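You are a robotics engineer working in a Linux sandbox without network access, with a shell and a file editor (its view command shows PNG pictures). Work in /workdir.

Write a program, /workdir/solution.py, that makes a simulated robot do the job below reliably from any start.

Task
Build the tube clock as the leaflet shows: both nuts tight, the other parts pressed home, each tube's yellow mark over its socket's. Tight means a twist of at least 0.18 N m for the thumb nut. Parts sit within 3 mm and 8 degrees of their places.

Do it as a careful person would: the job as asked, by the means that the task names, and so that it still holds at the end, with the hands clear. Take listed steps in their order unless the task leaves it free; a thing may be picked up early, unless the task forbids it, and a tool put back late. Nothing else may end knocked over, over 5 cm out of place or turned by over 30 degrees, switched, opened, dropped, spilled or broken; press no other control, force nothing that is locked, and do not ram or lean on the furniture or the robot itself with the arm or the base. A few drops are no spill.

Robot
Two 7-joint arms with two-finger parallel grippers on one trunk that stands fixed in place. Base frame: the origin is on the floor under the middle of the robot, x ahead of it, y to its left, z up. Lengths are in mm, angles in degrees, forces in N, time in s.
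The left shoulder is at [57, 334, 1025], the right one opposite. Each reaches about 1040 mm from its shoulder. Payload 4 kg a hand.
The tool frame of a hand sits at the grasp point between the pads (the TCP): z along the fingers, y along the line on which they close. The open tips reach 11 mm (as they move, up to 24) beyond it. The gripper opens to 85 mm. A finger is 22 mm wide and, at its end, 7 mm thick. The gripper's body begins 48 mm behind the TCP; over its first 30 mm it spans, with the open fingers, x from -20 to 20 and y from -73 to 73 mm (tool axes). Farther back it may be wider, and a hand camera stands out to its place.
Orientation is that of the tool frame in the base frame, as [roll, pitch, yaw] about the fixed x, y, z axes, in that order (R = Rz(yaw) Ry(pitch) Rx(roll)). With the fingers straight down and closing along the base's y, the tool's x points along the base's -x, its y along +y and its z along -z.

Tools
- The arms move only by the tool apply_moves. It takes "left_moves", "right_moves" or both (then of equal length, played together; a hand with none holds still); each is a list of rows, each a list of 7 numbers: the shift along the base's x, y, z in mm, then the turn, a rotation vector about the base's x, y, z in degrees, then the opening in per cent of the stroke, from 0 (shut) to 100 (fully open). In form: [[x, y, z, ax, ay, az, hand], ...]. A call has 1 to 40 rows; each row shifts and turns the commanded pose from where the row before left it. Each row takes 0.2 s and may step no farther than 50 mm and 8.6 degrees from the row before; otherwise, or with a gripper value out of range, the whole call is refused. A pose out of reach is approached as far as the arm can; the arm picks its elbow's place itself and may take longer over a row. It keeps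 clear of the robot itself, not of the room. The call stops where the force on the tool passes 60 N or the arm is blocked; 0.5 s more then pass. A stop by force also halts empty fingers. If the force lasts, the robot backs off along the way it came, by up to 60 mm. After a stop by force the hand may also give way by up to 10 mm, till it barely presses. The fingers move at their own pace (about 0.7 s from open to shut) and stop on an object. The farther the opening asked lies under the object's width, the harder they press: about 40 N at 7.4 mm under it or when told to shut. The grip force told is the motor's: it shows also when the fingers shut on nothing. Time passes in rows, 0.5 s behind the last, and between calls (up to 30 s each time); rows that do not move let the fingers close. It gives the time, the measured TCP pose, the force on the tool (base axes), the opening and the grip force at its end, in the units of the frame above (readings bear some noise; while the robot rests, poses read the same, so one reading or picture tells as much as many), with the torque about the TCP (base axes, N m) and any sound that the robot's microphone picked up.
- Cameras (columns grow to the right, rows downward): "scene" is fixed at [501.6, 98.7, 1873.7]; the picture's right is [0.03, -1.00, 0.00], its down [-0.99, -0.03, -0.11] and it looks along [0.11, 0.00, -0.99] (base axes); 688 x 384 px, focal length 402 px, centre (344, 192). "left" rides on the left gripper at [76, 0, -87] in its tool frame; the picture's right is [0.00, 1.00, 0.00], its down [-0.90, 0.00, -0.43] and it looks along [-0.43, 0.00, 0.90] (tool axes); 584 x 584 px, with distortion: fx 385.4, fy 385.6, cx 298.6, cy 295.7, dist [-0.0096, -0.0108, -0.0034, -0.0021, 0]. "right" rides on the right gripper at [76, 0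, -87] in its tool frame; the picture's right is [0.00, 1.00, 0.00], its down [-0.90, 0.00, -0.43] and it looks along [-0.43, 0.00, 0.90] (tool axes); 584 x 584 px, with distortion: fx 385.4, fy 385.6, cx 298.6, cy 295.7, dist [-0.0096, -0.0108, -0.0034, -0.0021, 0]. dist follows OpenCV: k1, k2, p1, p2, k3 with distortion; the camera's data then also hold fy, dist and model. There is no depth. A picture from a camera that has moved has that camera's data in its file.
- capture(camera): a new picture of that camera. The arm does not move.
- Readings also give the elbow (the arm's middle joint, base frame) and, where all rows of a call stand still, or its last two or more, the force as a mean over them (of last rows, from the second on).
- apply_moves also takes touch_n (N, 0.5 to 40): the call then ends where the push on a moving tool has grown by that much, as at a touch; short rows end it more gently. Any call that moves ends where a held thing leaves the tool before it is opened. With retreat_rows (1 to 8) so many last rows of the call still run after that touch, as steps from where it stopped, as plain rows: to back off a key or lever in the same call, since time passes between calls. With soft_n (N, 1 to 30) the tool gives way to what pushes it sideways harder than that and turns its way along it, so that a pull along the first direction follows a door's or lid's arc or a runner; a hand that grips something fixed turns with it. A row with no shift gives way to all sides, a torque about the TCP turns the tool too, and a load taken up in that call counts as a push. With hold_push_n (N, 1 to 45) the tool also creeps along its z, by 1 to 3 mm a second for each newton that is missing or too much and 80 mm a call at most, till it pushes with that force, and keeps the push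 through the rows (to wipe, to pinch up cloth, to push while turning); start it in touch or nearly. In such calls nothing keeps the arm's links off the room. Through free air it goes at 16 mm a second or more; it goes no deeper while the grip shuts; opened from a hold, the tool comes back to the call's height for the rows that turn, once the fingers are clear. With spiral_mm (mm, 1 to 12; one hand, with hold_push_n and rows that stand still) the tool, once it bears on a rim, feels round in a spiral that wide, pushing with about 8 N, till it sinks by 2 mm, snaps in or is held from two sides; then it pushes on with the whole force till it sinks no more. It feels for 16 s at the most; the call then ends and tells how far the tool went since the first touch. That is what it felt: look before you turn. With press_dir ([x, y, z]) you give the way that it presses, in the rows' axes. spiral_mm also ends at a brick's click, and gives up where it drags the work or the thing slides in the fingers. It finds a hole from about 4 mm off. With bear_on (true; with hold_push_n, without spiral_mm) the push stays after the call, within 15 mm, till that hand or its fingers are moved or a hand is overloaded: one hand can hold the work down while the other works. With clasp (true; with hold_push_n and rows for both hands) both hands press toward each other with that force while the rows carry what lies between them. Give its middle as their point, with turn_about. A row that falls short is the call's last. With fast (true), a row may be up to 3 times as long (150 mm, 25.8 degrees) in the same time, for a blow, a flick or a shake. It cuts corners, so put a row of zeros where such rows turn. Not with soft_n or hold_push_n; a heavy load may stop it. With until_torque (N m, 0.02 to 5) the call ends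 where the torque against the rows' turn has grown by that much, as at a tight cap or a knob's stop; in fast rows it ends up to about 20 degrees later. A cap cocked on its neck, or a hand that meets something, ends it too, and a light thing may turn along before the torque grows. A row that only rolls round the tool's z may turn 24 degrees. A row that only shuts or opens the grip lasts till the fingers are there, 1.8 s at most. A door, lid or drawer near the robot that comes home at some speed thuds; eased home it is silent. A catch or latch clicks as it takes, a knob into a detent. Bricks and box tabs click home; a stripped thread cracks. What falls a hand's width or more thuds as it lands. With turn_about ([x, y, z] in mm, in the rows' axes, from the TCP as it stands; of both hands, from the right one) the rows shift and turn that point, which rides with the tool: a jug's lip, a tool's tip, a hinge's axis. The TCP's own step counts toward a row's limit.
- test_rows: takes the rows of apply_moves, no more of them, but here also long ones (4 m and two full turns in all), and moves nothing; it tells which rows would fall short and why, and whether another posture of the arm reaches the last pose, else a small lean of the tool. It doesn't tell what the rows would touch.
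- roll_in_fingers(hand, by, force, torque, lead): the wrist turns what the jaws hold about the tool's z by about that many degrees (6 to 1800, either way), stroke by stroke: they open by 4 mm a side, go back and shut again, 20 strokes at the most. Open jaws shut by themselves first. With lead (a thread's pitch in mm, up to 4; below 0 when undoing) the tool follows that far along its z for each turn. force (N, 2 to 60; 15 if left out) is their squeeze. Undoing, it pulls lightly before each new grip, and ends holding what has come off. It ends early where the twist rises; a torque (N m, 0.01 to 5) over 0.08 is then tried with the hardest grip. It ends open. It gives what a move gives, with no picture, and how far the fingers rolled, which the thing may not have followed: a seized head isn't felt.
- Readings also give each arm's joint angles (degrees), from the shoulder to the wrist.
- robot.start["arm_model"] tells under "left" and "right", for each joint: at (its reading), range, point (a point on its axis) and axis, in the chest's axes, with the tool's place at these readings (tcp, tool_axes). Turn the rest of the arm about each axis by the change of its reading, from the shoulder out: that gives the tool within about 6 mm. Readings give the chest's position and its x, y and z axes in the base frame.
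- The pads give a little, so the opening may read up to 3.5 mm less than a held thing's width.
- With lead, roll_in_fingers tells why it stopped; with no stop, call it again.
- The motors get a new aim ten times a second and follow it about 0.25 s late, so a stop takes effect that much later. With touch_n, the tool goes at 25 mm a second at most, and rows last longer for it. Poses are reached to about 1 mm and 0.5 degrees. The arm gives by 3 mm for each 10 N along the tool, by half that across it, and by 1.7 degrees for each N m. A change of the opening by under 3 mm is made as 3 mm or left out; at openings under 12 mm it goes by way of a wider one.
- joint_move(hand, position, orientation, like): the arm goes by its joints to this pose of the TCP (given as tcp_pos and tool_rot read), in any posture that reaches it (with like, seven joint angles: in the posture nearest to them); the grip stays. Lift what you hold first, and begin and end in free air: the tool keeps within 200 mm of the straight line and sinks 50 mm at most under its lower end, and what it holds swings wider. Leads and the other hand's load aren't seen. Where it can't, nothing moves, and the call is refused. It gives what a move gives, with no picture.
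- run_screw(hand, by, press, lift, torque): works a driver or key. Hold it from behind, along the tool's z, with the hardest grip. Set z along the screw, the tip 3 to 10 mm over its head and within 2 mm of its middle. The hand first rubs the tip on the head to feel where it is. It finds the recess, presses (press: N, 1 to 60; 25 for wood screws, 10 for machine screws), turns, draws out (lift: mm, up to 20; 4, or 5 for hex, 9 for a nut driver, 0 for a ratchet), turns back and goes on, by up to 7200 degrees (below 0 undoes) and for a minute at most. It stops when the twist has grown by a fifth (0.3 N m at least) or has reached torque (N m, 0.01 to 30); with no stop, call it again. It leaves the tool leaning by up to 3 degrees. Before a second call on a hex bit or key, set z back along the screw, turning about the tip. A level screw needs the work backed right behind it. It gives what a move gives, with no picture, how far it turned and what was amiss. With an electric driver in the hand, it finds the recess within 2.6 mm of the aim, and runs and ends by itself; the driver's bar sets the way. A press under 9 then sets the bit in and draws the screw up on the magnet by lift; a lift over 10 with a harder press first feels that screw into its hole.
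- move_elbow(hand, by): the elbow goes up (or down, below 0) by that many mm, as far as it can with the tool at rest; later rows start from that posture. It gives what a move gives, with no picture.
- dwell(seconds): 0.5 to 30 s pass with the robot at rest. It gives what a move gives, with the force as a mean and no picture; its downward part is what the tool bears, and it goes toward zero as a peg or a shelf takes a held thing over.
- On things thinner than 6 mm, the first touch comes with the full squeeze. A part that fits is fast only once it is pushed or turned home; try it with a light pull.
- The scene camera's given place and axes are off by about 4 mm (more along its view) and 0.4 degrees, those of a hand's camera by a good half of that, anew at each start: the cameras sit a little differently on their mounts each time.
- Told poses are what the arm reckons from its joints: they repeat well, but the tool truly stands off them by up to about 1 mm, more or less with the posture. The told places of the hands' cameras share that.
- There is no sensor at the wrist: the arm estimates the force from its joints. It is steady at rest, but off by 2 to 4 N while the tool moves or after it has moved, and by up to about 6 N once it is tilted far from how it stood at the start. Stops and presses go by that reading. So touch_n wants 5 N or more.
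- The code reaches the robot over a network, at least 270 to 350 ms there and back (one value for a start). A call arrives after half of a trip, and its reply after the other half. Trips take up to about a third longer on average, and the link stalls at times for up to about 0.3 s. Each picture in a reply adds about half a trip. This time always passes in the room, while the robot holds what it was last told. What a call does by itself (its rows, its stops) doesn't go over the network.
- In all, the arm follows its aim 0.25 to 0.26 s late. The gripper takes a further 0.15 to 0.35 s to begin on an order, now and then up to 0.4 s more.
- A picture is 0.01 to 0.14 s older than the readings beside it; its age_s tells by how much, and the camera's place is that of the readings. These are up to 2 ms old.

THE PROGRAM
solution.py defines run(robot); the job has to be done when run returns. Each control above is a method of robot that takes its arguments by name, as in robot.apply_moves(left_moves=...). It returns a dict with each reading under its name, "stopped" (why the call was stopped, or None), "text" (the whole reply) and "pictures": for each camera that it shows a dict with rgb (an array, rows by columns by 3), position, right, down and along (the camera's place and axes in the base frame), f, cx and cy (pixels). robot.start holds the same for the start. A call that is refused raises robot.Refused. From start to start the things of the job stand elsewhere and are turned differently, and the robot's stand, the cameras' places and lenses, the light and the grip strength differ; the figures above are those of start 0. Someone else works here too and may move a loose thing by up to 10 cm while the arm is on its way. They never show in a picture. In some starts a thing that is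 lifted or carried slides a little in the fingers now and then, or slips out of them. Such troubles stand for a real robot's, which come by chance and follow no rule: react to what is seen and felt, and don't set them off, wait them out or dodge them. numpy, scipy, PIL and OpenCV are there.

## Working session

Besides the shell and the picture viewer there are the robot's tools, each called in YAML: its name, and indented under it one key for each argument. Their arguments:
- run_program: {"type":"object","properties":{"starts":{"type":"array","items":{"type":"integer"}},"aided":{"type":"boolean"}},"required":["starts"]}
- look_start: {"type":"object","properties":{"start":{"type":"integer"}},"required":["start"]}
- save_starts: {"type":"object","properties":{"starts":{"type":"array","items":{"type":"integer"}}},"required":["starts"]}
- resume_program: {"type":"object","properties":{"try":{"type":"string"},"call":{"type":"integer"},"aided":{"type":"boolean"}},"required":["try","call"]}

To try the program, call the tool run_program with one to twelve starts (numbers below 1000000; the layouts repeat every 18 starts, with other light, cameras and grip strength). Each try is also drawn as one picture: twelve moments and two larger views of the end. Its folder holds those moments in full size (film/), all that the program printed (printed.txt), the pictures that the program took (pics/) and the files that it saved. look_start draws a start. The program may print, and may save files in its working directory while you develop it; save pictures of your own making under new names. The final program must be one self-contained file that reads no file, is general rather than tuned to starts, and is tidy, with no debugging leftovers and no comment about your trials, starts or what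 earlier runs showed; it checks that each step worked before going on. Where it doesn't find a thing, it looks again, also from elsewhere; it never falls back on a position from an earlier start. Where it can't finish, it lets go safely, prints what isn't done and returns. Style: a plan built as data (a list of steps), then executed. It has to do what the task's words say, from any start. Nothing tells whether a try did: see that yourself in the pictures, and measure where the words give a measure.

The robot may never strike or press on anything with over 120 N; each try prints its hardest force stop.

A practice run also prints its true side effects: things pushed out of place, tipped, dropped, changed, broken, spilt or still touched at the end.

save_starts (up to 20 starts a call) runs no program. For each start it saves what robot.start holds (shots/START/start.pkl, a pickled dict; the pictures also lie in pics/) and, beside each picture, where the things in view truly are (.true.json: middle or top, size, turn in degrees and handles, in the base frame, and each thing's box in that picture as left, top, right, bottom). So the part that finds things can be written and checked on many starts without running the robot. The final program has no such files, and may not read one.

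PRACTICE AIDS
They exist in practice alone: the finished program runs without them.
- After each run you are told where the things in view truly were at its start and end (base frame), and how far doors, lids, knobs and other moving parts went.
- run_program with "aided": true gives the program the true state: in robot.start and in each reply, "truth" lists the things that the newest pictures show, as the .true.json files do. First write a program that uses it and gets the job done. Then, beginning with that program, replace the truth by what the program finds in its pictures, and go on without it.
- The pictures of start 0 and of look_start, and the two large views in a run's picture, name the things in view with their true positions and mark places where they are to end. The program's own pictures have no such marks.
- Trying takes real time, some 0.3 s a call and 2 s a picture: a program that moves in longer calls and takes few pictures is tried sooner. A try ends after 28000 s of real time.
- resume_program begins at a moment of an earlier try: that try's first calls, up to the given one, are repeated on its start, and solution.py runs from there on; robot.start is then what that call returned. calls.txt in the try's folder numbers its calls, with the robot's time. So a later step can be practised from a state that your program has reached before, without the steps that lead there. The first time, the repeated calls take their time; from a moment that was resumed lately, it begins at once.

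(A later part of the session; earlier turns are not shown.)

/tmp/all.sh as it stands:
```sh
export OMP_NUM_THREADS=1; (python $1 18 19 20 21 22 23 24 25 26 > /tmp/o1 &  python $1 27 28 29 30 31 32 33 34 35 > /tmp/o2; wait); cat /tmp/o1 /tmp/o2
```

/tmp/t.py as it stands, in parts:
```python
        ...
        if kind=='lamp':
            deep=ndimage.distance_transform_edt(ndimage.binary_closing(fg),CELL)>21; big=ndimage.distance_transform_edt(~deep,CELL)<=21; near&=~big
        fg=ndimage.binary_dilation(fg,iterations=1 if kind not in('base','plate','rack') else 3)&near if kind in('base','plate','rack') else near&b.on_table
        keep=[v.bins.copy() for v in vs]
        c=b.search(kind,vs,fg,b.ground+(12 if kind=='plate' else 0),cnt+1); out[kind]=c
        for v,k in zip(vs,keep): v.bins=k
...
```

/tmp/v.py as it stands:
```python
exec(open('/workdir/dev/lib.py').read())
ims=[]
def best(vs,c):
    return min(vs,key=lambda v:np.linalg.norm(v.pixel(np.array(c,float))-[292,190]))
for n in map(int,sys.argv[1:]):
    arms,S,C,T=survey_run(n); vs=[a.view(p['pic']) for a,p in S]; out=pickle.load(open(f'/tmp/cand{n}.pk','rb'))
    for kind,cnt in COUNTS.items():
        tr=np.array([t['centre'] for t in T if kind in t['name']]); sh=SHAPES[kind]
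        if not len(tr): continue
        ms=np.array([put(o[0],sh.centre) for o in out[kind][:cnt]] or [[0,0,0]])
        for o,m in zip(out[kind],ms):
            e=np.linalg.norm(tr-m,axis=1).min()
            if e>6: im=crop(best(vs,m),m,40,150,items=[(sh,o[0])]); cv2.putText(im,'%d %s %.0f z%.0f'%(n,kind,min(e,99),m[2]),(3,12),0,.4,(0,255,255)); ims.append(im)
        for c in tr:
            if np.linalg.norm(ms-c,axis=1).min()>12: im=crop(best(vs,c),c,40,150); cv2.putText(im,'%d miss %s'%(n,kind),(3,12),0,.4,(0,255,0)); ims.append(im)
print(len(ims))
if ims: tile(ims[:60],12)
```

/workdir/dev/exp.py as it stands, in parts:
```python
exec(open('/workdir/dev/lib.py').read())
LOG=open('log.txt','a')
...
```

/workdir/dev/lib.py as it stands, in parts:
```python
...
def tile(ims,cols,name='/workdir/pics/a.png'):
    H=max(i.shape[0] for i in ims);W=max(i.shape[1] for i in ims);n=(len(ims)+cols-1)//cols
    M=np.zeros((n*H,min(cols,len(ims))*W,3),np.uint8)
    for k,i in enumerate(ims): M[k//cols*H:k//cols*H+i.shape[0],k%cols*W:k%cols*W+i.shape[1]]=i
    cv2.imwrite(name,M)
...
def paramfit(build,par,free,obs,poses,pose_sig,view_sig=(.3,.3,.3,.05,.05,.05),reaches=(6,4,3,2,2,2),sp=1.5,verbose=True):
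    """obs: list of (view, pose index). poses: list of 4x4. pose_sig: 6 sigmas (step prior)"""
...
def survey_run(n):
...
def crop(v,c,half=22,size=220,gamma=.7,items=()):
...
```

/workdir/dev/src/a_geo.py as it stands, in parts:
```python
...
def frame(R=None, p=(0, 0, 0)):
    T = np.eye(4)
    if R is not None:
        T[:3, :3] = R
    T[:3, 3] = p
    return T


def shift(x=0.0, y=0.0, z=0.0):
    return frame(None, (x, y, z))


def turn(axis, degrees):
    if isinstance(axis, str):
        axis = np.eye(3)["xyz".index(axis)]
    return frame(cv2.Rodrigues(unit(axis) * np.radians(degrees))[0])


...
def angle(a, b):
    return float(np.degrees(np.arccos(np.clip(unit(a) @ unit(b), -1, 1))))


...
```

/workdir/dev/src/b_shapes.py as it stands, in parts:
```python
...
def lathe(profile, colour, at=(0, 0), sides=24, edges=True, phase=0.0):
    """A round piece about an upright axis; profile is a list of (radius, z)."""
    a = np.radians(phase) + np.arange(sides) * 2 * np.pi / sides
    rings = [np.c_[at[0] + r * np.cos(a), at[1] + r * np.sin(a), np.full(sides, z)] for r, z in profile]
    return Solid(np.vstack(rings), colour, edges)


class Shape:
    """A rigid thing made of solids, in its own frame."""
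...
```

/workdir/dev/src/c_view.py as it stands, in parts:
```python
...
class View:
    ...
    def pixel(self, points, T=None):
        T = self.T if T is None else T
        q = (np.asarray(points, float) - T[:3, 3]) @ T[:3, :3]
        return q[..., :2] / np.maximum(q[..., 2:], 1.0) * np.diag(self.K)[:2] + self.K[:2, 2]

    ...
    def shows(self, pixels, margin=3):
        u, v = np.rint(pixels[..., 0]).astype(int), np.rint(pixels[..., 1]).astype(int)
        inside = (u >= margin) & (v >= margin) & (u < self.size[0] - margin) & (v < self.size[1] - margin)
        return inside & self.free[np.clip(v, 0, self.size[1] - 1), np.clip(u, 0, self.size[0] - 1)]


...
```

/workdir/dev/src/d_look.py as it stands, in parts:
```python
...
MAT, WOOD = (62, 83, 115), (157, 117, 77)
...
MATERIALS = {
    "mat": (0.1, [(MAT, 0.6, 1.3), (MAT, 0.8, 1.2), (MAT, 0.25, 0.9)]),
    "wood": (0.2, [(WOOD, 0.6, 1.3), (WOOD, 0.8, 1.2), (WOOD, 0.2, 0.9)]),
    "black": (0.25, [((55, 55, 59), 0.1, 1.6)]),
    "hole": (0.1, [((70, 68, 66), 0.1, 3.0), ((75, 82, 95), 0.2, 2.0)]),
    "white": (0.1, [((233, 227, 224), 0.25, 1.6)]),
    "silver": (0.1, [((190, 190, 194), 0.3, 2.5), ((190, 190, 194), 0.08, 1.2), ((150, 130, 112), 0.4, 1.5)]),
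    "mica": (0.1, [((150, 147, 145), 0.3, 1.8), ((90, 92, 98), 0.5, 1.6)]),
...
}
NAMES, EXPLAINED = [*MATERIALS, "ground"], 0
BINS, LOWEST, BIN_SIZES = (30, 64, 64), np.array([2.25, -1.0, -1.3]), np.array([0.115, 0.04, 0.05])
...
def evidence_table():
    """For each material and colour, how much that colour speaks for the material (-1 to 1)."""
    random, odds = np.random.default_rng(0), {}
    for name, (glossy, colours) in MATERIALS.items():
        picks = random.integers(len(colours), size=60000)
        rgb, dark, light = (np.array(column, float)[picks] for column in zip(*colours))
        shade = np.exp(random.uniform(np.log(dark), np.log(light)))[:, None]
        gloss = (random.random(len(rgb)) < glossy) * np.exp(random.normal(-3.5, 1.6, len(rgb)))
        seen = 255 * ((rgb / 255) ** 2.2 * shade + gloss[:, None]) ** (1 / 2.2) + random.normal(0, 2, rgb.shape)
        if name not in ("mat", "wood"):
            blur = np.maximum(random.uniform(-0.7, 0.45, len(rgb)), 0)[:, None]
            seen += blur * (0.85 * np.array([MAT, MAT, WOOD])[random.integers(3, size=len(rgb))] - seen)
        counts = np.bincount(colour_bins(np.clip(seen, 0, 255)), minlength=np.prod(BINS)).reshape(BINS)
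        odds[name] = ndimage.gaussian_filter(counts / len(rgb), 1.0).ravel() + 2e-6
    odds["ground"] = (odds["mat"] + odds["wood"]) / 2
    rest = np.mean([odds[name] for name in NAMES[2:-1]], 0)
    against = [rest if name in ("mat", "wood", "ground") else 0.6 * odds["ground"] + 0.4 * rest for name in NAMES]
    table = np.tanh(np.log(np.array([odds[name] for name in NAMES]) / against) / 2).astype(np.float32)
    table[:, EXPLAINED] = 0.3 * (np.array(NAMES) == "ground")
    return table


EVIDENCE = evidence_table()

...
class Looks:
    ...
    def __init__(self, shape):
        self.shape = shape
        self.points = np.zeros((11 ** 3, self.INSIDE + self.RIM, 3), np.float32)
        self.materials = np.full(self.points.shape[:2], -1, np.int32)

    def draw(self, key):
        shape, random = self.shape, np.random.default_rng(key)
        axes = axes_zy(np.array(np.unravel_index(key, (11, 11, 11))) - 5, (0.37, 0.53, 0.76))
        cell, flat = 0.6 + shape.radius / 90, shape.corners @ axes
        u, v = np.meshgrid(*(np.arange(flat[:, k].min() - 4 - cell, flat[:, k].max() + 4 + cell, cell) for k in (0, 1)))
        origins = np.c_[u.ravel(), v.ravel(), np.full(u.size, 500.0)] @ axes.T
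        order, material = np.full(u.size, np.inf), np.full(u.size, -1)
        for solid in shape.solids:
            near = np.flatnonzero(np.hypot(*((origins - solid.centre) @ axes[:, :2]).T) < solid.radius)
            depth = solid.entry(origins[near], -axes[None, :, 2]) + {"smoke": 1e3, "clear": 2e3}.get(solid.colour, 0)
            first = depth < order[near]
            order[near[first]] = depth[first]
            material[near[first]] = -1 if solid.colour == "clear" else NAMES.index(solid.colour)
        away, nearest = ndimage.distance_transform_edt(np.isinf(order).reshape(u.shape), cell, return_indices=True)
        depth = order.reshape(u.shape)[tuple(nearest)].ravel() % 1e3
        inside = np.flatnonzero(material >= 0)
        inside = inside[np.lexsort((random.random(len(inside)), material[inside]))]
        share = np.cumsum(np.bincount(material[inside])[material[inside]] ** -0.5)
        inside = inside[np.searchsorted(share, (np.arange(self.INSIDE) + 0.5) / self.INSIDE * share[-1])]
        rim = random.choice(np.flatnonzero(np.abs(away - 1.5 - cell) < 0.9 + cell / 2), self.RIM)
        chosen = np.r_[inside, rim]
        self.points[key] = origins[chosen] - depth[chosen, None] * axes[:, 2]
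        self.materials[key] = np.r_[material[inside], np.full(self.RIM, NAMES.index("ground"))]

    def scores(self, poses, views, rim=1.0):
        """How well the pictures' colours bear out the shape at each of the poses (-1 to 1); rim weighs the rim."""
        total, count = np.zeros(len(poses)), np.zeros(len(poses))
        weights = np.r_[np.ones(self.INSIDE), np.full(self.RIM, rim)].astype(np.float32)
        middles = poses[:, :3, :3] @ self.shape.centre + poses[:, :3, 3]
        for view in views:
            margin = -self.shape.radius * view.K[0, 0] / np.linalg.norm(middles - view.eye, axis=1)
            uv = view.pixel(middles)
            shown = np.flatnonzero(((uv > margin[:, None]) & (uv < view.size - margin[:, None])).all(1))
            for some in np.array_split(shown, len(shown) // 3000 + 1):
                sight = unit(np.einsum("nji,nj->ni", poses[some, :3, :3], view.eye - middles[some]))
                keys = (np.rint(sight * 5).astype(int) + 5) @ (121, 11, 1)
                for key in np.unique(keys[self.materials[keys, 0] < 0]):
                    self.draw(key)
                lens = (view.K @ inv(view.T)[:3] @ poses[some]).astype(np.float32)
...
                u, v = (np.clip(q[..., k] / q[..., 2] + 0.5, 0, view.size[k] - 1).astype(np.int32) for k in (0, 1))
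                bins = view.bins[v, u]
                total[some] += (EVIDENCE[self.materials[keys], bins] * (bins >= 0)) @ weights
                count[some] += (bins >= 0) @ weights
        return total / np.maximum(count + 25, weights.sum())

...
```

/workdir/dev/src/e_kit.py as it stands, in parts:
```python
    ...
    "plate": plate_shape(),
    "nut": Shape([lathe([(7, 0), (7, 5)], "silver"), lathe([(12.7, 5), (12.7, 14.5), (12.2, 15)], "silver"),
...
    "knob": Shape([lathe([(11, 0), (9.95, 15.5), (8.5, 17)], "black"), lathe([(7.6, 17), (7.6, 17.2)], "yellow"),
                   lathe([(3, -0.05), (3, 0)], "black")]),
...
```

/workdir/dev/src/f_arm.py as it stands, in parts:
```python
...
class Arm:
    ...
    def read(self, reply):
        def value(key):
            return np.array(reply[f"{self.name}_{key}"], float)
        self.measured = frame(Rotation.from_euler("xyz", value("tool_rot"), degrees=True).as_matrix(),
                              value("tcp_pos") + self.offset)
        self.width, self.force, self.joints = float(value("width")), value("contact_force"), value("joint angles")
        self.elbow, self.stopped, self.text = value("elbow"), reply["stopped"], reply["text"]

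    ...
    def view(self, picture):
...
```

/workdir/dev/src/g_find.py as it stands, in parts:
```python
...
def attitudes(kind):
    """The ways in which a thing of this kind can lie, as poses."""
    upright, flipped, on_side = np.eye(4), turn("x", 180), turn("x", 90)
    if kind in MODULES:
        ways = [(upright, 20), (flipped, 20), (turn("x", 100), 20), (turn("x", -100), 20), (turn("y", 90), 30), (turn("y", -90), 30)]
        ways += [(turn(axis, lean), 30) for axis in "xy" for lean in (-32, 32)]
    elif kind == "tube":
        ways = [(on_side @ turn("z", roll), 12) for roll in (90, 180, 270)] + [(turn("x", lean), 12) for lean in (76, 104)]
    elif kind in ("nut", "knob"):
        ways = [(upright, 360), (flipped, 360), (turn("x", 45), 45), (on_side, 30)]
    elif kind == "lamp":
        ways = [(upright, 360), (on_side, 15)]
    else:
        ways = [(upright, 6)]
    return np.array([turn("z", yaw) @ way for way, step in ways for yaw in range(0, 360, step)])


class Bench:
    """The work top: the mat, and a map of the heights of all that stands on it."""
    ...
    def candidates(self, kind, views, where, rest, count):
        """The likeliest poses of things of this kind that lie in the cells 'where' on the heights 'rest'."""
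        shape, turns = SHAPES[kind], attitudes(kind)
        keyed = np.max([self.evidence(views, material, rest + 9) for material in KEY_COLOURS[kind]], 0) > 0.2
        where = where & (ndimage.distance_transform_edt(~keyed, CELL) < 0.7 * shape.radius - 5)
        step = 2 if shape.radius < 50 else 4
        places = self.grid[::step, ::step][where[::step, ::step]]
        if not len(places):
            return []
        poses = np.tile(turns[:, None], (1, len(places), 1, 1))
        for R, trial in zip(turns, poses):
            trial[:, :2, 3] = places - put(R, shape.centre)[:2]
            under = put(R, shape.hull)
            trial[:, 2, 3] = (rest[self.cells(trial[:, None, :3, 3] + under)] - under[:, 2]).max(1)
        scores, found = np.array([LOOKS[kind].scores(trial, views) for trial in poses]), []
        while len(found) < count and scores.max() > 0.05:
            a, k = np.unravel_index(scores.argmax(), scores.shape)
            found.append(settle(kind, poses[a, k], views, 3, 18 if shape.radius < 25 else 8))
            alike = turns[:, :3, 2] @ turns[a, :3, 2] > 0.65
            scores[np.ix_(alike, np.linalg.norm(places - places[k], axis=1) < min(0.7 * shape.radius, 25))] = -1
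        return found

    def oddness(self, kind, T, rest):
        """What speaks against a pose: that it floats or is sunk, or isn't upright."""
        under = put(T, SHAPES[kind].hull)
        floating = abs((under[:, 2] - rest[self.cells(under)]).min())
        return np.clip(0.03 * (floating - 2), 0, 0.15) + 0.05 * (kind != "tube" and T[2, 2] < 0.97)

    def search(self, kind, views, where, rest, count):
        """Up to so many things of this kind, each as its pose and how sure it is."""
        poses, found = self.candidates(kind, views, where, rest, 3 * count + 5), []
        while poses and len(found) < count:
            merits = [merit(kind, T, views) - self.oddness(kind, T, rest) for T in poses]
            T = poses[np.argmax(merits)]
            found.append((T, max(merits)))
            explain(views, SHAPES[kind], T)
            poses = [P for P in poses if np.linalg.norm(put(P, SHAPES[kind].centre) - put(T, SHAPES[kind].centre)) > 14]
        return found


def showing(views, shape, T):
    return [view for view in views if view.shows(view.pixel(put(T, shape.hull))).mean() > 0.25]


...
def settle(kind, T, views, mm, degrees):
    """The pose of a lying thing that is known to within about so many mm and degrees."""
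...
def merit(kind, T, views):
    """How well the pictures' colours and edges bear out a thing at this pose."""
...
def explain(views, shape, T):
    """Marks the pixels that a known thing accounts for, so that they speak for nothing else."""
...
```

```bash
cd /workdir; cat > /tmp/t2.py <<'EOF'
exec(open('/workdir/dev/lib.py').read())
ims=[]
PAL=np.array([(62,83,115),(157,117,77),(0,0,0),(90,90,0),(255,255,255),(170,170,170),(130,200,200),(206,161,70),(255,255,0),(255,128,0),(255,0,0),(0,200,0),(0,0,255),(100,50,30),(150,0,150)],np.uint8)
for n,kind,c in ((23,'tube',(822,196,767)),(23,'tube',(809,476,766)),(23,'nut',(560,-274,769)),(26,'nut',(771,10,762))):
    arms,S,C,T=survey_run(n); vs=[a.view(p['pic']) for a,p in S]; c=np.array(c,float); sh=SHAPES[kind]
    vs=[v for v in vs if v.shows(v.pixel(c))]
    Ps=np.array([shift(*c)@R@shift(*-sh.centre) for R in (attitudes(kind) if kind=='tube' or n==26 else [np.eye(4)])]); sc=LOOKS[kind].scores(Ps,vs)
    P=settle(kind,Ps[sc.argmax()],vs,3,8); print(n,kind,len(vs),'start',sc.max().round(2),'end',LOOKS[kind].scores(P[None],vs),merit(kind,P,vs).round(2),put(P,sh.centre)-c,round(angle(P[:3,2],UP)))
    for v in (vs+vs)[:3]:
        ims.append(crop(v,c,40 if kind=='tube' else 20,200,items=[(sh,P)]))
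    v=vs[0]; v.rgb=(np.clip(EVIDENCE[-1][v.colours]*127+128,0,255)[...,None]*np.ones(3)).astype(np.uint8); ims.append(crop(v,c,40 if kind=='tube' else 20,200,gamma=1))
tile(ims,8)
EOF
python /tmp/t2.py
```

```text
23 tube 2 start 0.37 end [0.29] 0.48 [-0.02  0.03 -0.72] 108
23 tube 2 start 0.25 end [0.3] 0.54 [ 0.13  0.19 -1.06] 108
23 nut 4 start 0.45 end [0.47] 0.82 [0.41 0.08 0.84] 4
26 nut 2 start 0.12 end [0.21] 0.37 [-0.6  -0.32 -0.92] 94
```

View /workdir/pics/a.png

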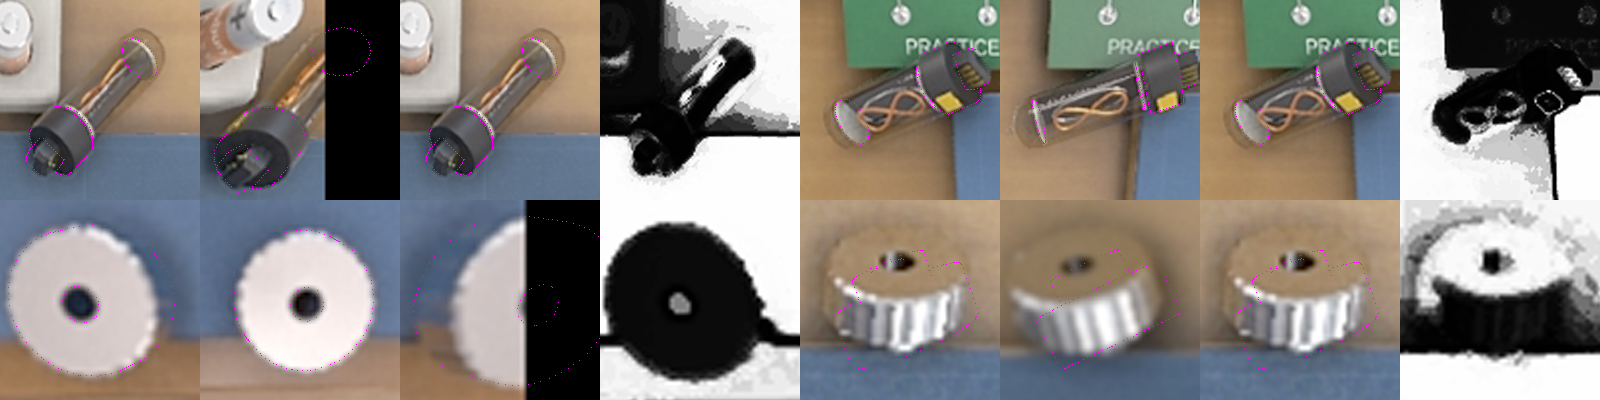

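```bash
cd /workdir; python - <<'EOF'
p='dev/src/d_look.py'; s=open(p).read()
s=s.replace('''(WOOD, 0.8, 1.2), (WOOD, 0.2, 0.9)]),''','''(WOOD, 0.8, 1.2), (WOOD, 0.2, 0.9), ((135, 106, 80), 0.5, 1.4)]),''')
s=s.replace('''((190, 190, 194), 0.08, 1.2), ((150, 130, 112), 0.4, 1.5)]),''','''((190, 190, 194), 0.08, 1.2), ((170, 155, 145), 0.3, 1.5)]),''')
s=s.replace('''NAMES, EXPLAINED = [*MATERIALS, "ground"], 0''','''NAMES, EXPLAINED = [*MATERIALS, "ground", "mirror"], 0''')
a=s.index('    odds["ground"] ='); b=s.index('EVIDENCE = ')
s=s[:a]+'''    ground, things = (odds["mat"] + odds["wood"]) / 2, np.mean([odds[name] for name in NAMES[2:-2]], 0)
    ratios = [odds[name] / (things if name in ("mat", "wood") else 0.6 * ground + 0.4 * things) for name in MATERIALS]
    table = np.tanh(np.log([*ratios, ground / things]) / 2)
    table = np.vstack([table, np.maximum(table[NAMES.index("silver")], np.minimum(table[-1], 0.2))])
    table = np.vstack([table, np.maximum(table[NAMES.index("ground")], -0.6 * table)]).astype(np.float32)
    table[:, EXPLAINED] = np.repeat([0, 0.3], len(NAMES))
    table[NAMES.index("ground"), EXPLAINED] = 0.3
    return table


'''+s[b:]
s=s.replace('''    """For each material and colour, how much that colour speaks for the material (-1 to 1)."""''','''    """How much each colour speaks for each material (-1 to 1) and, in further rows, for lying beside it."""''')
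s=s.replace('''        away, nearest = ndimage.distance_transform_edt(np.isinf(order).reshape(u.shape), cell, return_indices=True)
        depth = order.reshape(u.shape)[tuple(nearest)].ravel() % 1e3
''','''        away = ndimage.distance_transform_edt(np.isinf(order).reshape(u.shape), cell)
        nearest = ndimage.distance_transform_edt((material < 0).reshape(u.shape), return_indices=True)[1]
        nearest = np.ravel_multi_index(nearest, u.shape).ravel()
''').replace('''origins[chosen] - depth[chosen, None] * axes[:, 2]''','''origins[chosen] - order[nearest[chosen], None] % 1e3 * axes[:, 2]''').replace('''np.full(self.RIM, NAMES.index("ground"))]''','''material[nearest[rim]] + len(NAMES)]''')
s=s.replace('''                u, v = (np.clip(q[..., k] / q[..., 2] + 0.5, 0, view.size[k] - 1).astype(np.int32) for k in (0, 1))
                bins = view.bins[v, u]
                total[some] += (EVIDENCE[self.materials[keys], bins] * (bins >= 0)) @ weights
''','''                u, v = (np.clip(q[:, k] / q[:, 2] + 0.5, 0, view.size[k] - 1).astype(np.int32) for k in (0, 1))
                bins = view.bins.take(v * view.size[0] + u)
                total[some] += (EVIDENCE.take(self.materials[keys] * EVIDENCE.shape[1] + bins) * (bins >= 0)) @ weights
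''').replace('''                q = self.points[keys] @ lens[:, :, :3].transpose(0, 2, 1) + lens[:, None, :, 3]
''','''                q = lens @ self.points[keys]
''').replace('''np.zeros((11 ** 3, self.INSIDE + self.RIM, 3), np.float32)
        self.materials = np.full(self.points.shape[:2], -1, np.int32)''','''np.ones((11 ** 3, 4, self.INSIDE + self.RIM), np.float32)
        self.materials = np.full((11 ** 3, self.INSIDE + self.RIM), -1, np.int32)''').replace('''self.points[key] = origins[chosen] - order[nearest[chosen], None] % 1e3 * axes[:, 2]''','''self.points[key, :3] = (origins[chosen] - order[nearest[chosen], None] % 1e3 * axes[:, 2]).T''').replace('len(shown) // 3000 + 1','len(shown) // 600 + 1')
s=s.replace('''            for some in np.array_split(shown, len(shown) // 600 + 1):''','''            for some in (shown[k:k + 600] for k in range(0, len(shown), 600)):''')
open(p,'w').write(s)
p='dev/src/e_kit.py'; s=open(p).read()
s=s.replace('''lathe([(3.15, -0.05), (3.15, 0)], "hole"), lathe([(3.15, 15), (3.15, 15.05)], "hole")''','''lathe([(12.2, 14.9), (12.2, 15.02)], "mirror"),
                  lathe([(3.15, -0.05), (3.15, 0)], "hole"), lathe([(3.15, 15.02), (3.15, 15.07)], "hole")''')
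open(p,'w').write(s)
p='dev/src/g_find.py'; s=open(p).read()
s=s.replace("(turn(\"x\", 45), 45)","(turn(\"x\", 28), 45), (turn(\"x\", 56), 30)")
open(p,'w').write(s)
EOF
python /tmp/t2.py;  bash /tmp/all.sh /tmp/t.py | sed 's/|ba[^|]*|pl[^|]*|ra[^|]*|la[^|]*//'
```

```text
23 tube 2 start 0.44 end [0.49] 0.81 [ 0.52 -0.34  6.33] 97
23 tube 2 start 0.38 end [0.41] 0.75 [ 0.07  0.13 -0.76] 107
23 nut 4 start 0.48 end [0.58] 0.87 [0.26 0.04 8.58] 11
26 nut 2 start 0.33 end [0.29] 0.61 [0.97 0.53 0.92] 54
18 |tu 112 108 107 100 97 82 *48X|dr 118 *39X|po 105 *52X|ti 103 *34X|nu 98 96 *54X|kn 115 102 *62X 34
19 |tu 111 109 96 93 92 79(4) *42X|dr 113 *45X|po 92 *41X|ti 107 *36X|nu 74(6) 72(8) *60X|kn 108 97 *54X 27
20 |tu 108 103 102 100 98 92 *55X|dr 113 *33X|po 109 *44X|ti 108 *41X|nu 104 93 *63X|kn 118 115 *37X 24
21 |tu 102 96 87 85 79 75 *40X|dr 79 *32X|po 102 *38X|ti 102 *44X|nu 101 87(5) *33X|kn 89 86 *39X 25
22 |tu 105 101 99 96 88 75(5) *48X|dr 92 *42X|po 85 *50X|ti 95 *43X|nu 99 73(6) *52X|kn 103 96 *35X 28
23 |tu 105 98 96 94 65X 53X *45X|dr 112 *31X|po 96 *38X|ti 110 *46X|nu 91 86(5) *62X|kn 119 118 *56X 26
24 |tu 100 98 98 99 98 90 *44X|dr 85 *31X|po 108 *40X|ti 96(5) *47X|nu 78 63X *62(8)|kn 103 99 *39X 25
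25 |tu 104 101 96 92 87 79 *45X|dr 108 *33X|po 79 *43X|ti 114|nu 92 88|kn 119 112 *38X 24
26 |tu 107 105 105 93 93 76 *47X|dr 94 *36X|po 98 *38X|ti 100 *44X|nu 95 54X *48X|kn 114 100 *62X 25
27 |tu 108 104 99 96 95 86 *45X|dr 107 *40X|po 107 *44X|ti 108 *42X|nu 84(4) 79 *60X|kn 117 116 *39X 35
28 |tu 98 96 92 91 81 77 *48X|dr 86 *17X|po 99 *41X|ti 88 *41X|nu 87(7) 59X *51|kn 114 80 *45X 24
29 |tu 111 108 103 102 101 96 *52X|dr 120 *38X|po 97 *48X|ti 112 *42X|nu 92(5) 83(8) *53X|kn 116 113 *66X 29
30 |tu 113 105 103 97 95 94 *49X|dr 116 *32X|po 90 *39X|ti 98 *40X|nu 81(5) 73(6) *49X|kn 109 106 *42X 27
31 |tu 102 102 100 96 93 92 *48X|dr 103 *33X|po 86 *47X|ti 116|nu 94 87 *50X|kn 120 112 *50X 24
32 |tu 103 102 101 90 84 66 *46X|dr 112 *35X|po 100 *46X|ti 105 *42X|nu 97 90 *51X|kn 103 101 *40X 26
33 |tu 112 108 108 107 101 96 *49X|dr 121 *35X|po 113 *44X|ti 104 *39X|nu 81(6) 80(4) *66X|kn 116 100 *37X 26
34 |tu 99 97 90 86 77 68(4) *45X|dr 94 *36X|po 112 *43X|ti 114 *45X|nu 96 74(6) *57X|kn 101 99 *51X 27
35 |tu 106 105 101 93 88 82(4) *51X|dr 118 *44X|po 99 *43X|ti 119|nu 94 85(4) *51X|kn 109 101 *38X 24
```

```bash
cd /workdir; python - <<'EOF'
p='dev/src/e_kit.py'; s=open(p).read()
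a=s.index('    "nut": Shape('); b=s.index('    "knob": Shape(')
s=s[:a]+'''    "nut": Shape([lathe([(7, 0), (7, 5)], "mirror"), lathe([(12.8, 5), (12.8, 15)], "mirror"),
                  lathe([(3.15, -0.05), (3.15, 0)], "hole"), lathe([(3.15, 15), (3.15, 15.05)], "hole")]),
'''+s[b:]
open(p,'w').write(s)
p='dev/src/d_look.py'; s=open(p).read()
s=s.replace('np.minimum(table[-1], 0.2)','np.minimum(table[-1], -0.1)')
open(p,'w').write(s)
s=open('/tmp/t.py').read()
s=s.replace("CELL)<=21;","CELL)<=10;")
open('/tmp/t.py','w').write(s)
EOF
python /tmp/t2.py;  bash /tmp/all.sh /tmp/t.py | sed 's/|ba[^|]*|pl[^|]*|ra[^|]*|la[^|]*//;s/|dr.*|nu/|nu/'; python /tmp/v.py 23 24 26 28 19 29 30
```

```text
23 tube 2 start 0.44 end [0.49] 0.81 [ 0.52 -0.34  6.33] 97
23 tube 2 start 0.38 end [0.41] 0.75 [ 0.07  0.13 -0.76] 107
23 nut 4 start 0.57 end [0.6] 0.98 [ 0.1  -0.56  0.3 ] 6
26 nut 2 start 0.37 end [0.4] 0.63 [-1.68  2.    0.45] 89
18 |tu 112 108 107 100 86 82 *57X|nu 101 99 *57X|kn 113 102 *68X 32
19 |tu 111 109 96 93 92 79(4) *48X|nu 93 89 *65X|kn 104 97 *35X 27
20 |tu 108 103 102 100 98 92 *55X|nu 106 95 *57X|kn 118 113 *56X 23
21 |tu 102 96 87 85 79 75 *42X|nu 102 102|kn 89 83 *36X 24
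22 |tu 105 101 99 96 88 75(5) *47X|nu 98 78 *62X|kn 103 96 *43X 27
23 |tu 105 98 96 94 75 65X *45X|nu 98 96 *47X|kn 119 115 *36X 25
24 |tu 100 98 98 99 98 90 *49X|nu 79 66X *50X|kn 102 95 *56X 23
25 |tu 104 101 96 92 87 79 *38X|nu 95 89|kn 116 112 *35X 23
26 |tu 107 105 105 93 93 76 *61X|nu 104 55X *45X|kn 114 100 *58X 25
27 |tu 108 104 99 96 95 86 *62X|nu 99 88 *61X|kn 114 112 *53X 33
28 |tu 98 96 92 91 81 77 *45X|nu 81(7) 57X *49X|kn 113 102 *31X 24
29 |tu 111 108 103 102 101 96 *65X|nu 113 100 *59X|kn 114 112 *45X 28
30 |tu 113 105 103 97 95 94 *49X|nu 93 79 *54X|kn 109 106 *56X 26
31 |tu 102 102 100 96 93 92 *45X|nu 94 84 *50X|kn 118 112 *56X 23
32 |tu 103 102 101 90 84 66 *56X|nu 100 92 *48X|kn 101 100 *49X 25
33 |tu 112 108 108 107 101 96 *51X|nu 104 101 *54X|kn 114 51X *49X 25
34 |tu 99 97 90 86 77 68(4) *48X|nu 98 95 *65X|kn 99 97 *51X 25
35 |tu 106 105 101 93 88 82(4) *55X|nu 103 100|kn 109 101 *58X 24
9
```

View /workdir/pics/a.png

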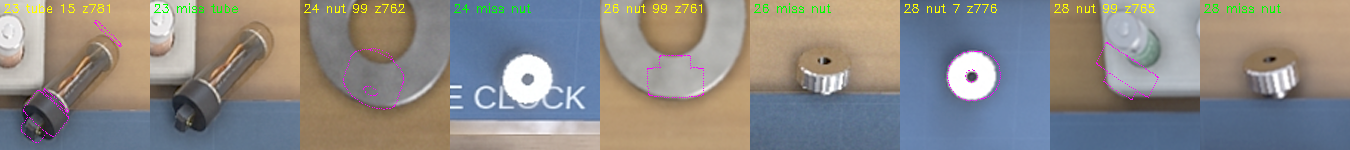

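```bash
cd /workdir; python - <<'EOF'
p='dev/src/g_find.py'; s=open(p).read()
a=s.index('        scores, found = np.array([LOOKS'); b=s.index('    def oddness(')
s=s[:a]+'''        scores, found = np.array([LOOKS[kind].scores(trial, views, 1.5) for trial in poses]), []
        while len(found) < count and scores.max() > 0.1:
            near = np.linalg.norm(places - places[scores.max(0).argmax()], axis=1) < min(0.8 * shape.radius, 25)
            here, fits = np.where(near, scores, -1), []
            while len(fits) < 3 and here.max() > max(0.1, scores.max() - 0.15):
                a, k = np.unravel_index(here.argmax(), here.shape)
                T = settle(kind, poses[a, k], views, 3, 15 if shape.radius < 25 else 8)
                fits.append((T, merit(kind, T, views) - self.oddness(kind, T, rest)))
                here[turns[:, :3, 2] @ turns[a, :3, 2] > 0.9] = -1
            found.append(max(fits, key=lambda fit: fit[1]))
            scores[:, near] = -1
        return sorted(found, key=lambda fit: -fit[1])

'''+s[b:]
a=s.index('        poses, found = self.candidates('); b=s.index('def showing(')
s=s[:a]+'''        found = []
        for T, sureness in self.candidates(kind, views, where, rest, 2 * count + 8):
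            if all(np.linalg.norm(middle(kind, T) - middle(kind, P)) > 0.55 * SHAPES[kind].radius for P, _ in found):
                if len(found) < count and sureness > 0.6:
                    explain(views, SHAPES[kind], T)
                found.append((T, sureness))
        return found


def middle(kind, T):
    return put(T, SHAPES[kind].centre)


'''+s[b:]
s=s.replace('"""Up to so many things of this kind, each as its pose and how sure it is."""','"""Leads to so many things of this kind and to some runners-up, each a pose and how sure it is."""')
open(p,'w').write(s)
s=open('/tmp/t.py').read()
s=s.replace("cnt+1); out","cnt)[:cnt+1]; out")
open('/tmp/t.py','w').write(s)
EOF
bash /tmp/all.sh /tmp/t.py | sed 's/|ba[^|]*|pl[^|]*|ra[^|]*|la[^|]*//'
```

```text
18 |tu 112 107 104 100 90 89 *57X|dr 119 *47X|po 105 *55X|ti 103 *48X|nu 101 101 *63X|kn 115 102 *65X 36
19 |tu 111 109 96 93 92 87 *57X|dr 113 *45X|po 92 *41X|ti 107 *36X|nu 92 88 *65X|kn 107 99 *57X 30
20 |tu 108 103 102 100 98 92 *54X|dr 114 *46X|po 109 *46X|ti 109 *47X|nu 106 95 *61X|kn 118 114 *51X 25
21 |tu 102 95 87 85 78 75 *49X|dr 82 *42X|po 102 *51X|ti 102 *45X|nu 102 100 *56X|kn 90 89 *41X 27
22 |tu 105 101 99 96 89(4) 88 *52X|dr 91 *49X|po 88(4) *50X|ti 92 *45X|nu 104 80(4) *62X|kn 105 97 *60X 33
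23 |tu 111 105 94 94 75 73(5) *60X|dr 112 *43X|po 96 *49X|ti 110 *46X|nu 98 96 *67X|kn 119 117 *57X 30
24 |tu 100 98 98 98 97 91 *54X|dr 87 *47X|po 108 *37X|ti 94(5) *48X|nu 82 72(5) *64X|kn 104 103 *55X 29
25 |tu 104 101 96 92 87 79 *58X|dr 109 *41X|po 79 *49X|ti 114 *32X|nu 93 92 *61X|kn 118 113 *40X 28
26 |tu 107 105 104 93 93 76 *63X|dr 92 *45X|po 98 *39X|ti 100 *45X|nu 105 69(10) *61X|kn 114 103 *60X 29
27 |tu 108 104 99 96 95 86 *62X|dr 107 *51X|po 107 *61X|ti 108 *42X|nu 98 79(5) *69X|kn 117 114 *53X 37
28 |tu 98 96 92 91 81 77 *55X|dr 87 *45X|po 99 *51X|ti 89 *43X|nu 81(7) 72X *61(6)|kn 115 88 *64X 27
29 |tu 111 108 103 102 101 96 *64X|dr 120 *53X|po 97 *47X|ti 112 *42X|nu 111 100 *68X|kn 114 112 *65X 32
30 |tu 113 105 103 97 94 94 *54X|dr 116 *49X|po 90 *44X|ti 98 *42X|nu 91 87 *62X|kn 111 107 *55X 30
31 |tu 102 102 100 96 93 91 *51X|dr 103 *47X|po 86 *46X|ti 116|nu 98 83 *70(9)|kn 117 109 *60X 27
32 |tu 104 103 101 90 84 66 *56X|dr 112 *47X|po 100 *46X|ti 105 *43X|nu 100 92 *54X|kn 104 102 *51X 31
33 |tu 112 109 108 107 101 96 *57X|dr 121 *52X|po 113 *50X|ti 104 *48X|nu 102 99 *63X|kn 116 102 *51X 31
34 |tu 101 97 89 88 73 68(4) *54X|dr 95 *43X|po 112 *61X|ti 114 *45X|nu 98 95 *65(11)|kn 98 97 *56X 31
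35 |tu 107 106 101 93 88 82(4) *53X|dr 118 *52X|po 99 *42X|ti 119|nu 100 99 *66(9)|kn 108 102 *61X 29
```

```bash
cd /workdir
cp /tmp/t.py dev/test_find.py; cp /tmp/v.py dev/view_fail.py; cp /tmp/all.sh dev/all.sh
cat > /tmp/t3.py <<'EOF'
exec(open('/workdir/dev/lib.py').read())
def build(p): return Shape([box(p['l'],p['w'],(0,p['h']),'black')])
obs=[];poses=[]
for n in (18,23,29):
    arms,S,C,T=survey_run(n); vs=[a.view(p['pic']) for a,p in S if a.name=='left']; out=pickle.load(open(f'/tmp/cand{n}.pk','rb'))
    lamp=[t['centre'] for t in T if 'lamp' in t['name']]
    for P,_ in out['rack'][:2]:
        print(P[:3,3],lamp[0]); P=frame(turn('z',np.degrees(np.arctan2(P[1,0],P[0,0])))[:3,:3],(*P[:2,3],761.5))
        obs+=[(v,len(poses)) for v in showing(vs,SHAPES['rack'],P)]; poses.append(P)
paramfit(build,dict(l=95,w=15,h=12),['l','w','h'],obs,poses,(3,3,.5,.01,.01,1),reaches=(8,6,4,3,2,2))
EOF
python /tmp/t3.py
```

```text
[562.28 341.63 762.56] [562.0, 264.0, 793.0]
[631.32 341.72 758.9 ] [562.0, 264.0, 793.0]
[681.09 340.47 762.39] [612.0, 264.0, 793.0]
[612.7  344.44 760.55] [612.0, 264.0, 793.0]
[511.11 393.97 760.13] [512.0, 314.0, 793.0]
[583.17 390.53 761.76] [512.0, 314.0, 793.0]
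med 0.168 l=95.77(0.10) w=15.26(0.04) h=13.00(0.15)
  pose moved [-0.24  0.75  0.29 -0.   -0.   -0.09]
  pose moved [ 0.8   1.14  0.4   0.    0.   -0.11]
  pose moved [0.37 2.07 0.63 0.   0.   0.13]
  pose moved [-0.04 -1.43 -0.42 -0.   -0.    0.06]
  pose moved [-0.14 -0.6  -1.65  0.    0.    0.11]
  pose moved [-0.27  0.64  0.26  0.    0.    0.05]
```

```bash
cd /workdir && ls -la . dev dev/src && wc -l dev/src/*
```

```text
.:
total 36
drwxr-xr-x  7 agent agent 4096 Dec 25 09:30 .
drwxr-xr-x 22 root  root  4096 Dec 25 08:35 ..
drwxr-xr-x  4 agent agent 4096 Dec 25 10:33 dev
drwxr-xr-x  2 agent agent 4096 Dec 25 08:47 pics
drwxr-xr-x 26 agent agent 4096 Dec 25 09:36 runs
drwxr-xr-x 23 agent agent 4096 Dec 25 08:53 shots
-rw-r--r--  1 agent agent 1113 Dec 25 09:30 solution.py
drwxr-xr-x  3 agent agent 4096 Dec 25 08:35 start0

dev:
total 52
drwxr-xr-x 4 agent agent 4096 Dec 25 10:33 .
drwxr-xr-x 7 agent agent 4096 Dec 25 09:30 ..
drwxr-xr-x 2 agent agent 4096 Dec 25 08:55 __pycache__
-rw-r--r-- 1 agent agent  152 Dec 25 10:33 all.sh
-rw-r--r-- 1 agent agent 3650 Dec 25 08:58 ba.py
-rw-r--r-- 1 agent agent 1555 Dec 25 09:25 exp.py
-rw-r--r-- 1 agent agent 6756 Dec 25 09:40 lib.py
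-rwxr-xr-x 1 agent agent  681 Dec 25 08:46 m.py
drwxr-xr-x 2 agent agent 4096 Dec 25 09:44 src
-rw-r--r-- 1 agent agent 1384 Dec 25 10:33 test_find.py
-rw-r--r-- 1 agent agent 1003 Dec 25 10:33 view_fail.py
-rw-r--r-- 1 agent agent 2190 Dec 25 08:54 x.py

dev/src:
total 76
drwxr-xr-x 2 agent agent 4096 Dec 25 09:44 .
drwxr-xr-x 4 agent agent 4096 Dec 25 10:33 ..
-rw-r--r-- 1 agent agent  157 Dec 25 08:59 0_head.py
-rw-r--r-- 1 agent agent 1552 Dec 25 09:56 a_geo.py
-rw-r--r-- 1 agent agent 4331 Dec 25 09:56 b_shapes.py
-rw-r--r-- 1 agent agent 3991 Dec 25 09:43 c_view.py
-rw-r--r-- 1 agent agent 5301 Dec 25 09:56 d_fit.py
-rw-r--r-- 1 agent agent 9128 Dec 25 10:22 d_look.py
-rw-r--r-- 1 agent agent 4471 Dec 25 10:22 e_kit.py
-rw-r--r-- 1 agent agent 6994 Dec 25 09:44 f_arm.py
-rw-r--r-- 1 agent agent 9106 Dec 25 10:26 g_find.py
    8 dev/src/0_head.py
   65 dev/src/a_geo.py
   88 dev/src/b_shapes.py
   79 dev/src/c_view.py
  100 dev/src/d_fit.py
  150 dev/src/d_look.py
   83 dev/src/e_kit.py
  142 dev/src/f_arm.py
  162 dev/src/g_find.py
  877 total
```

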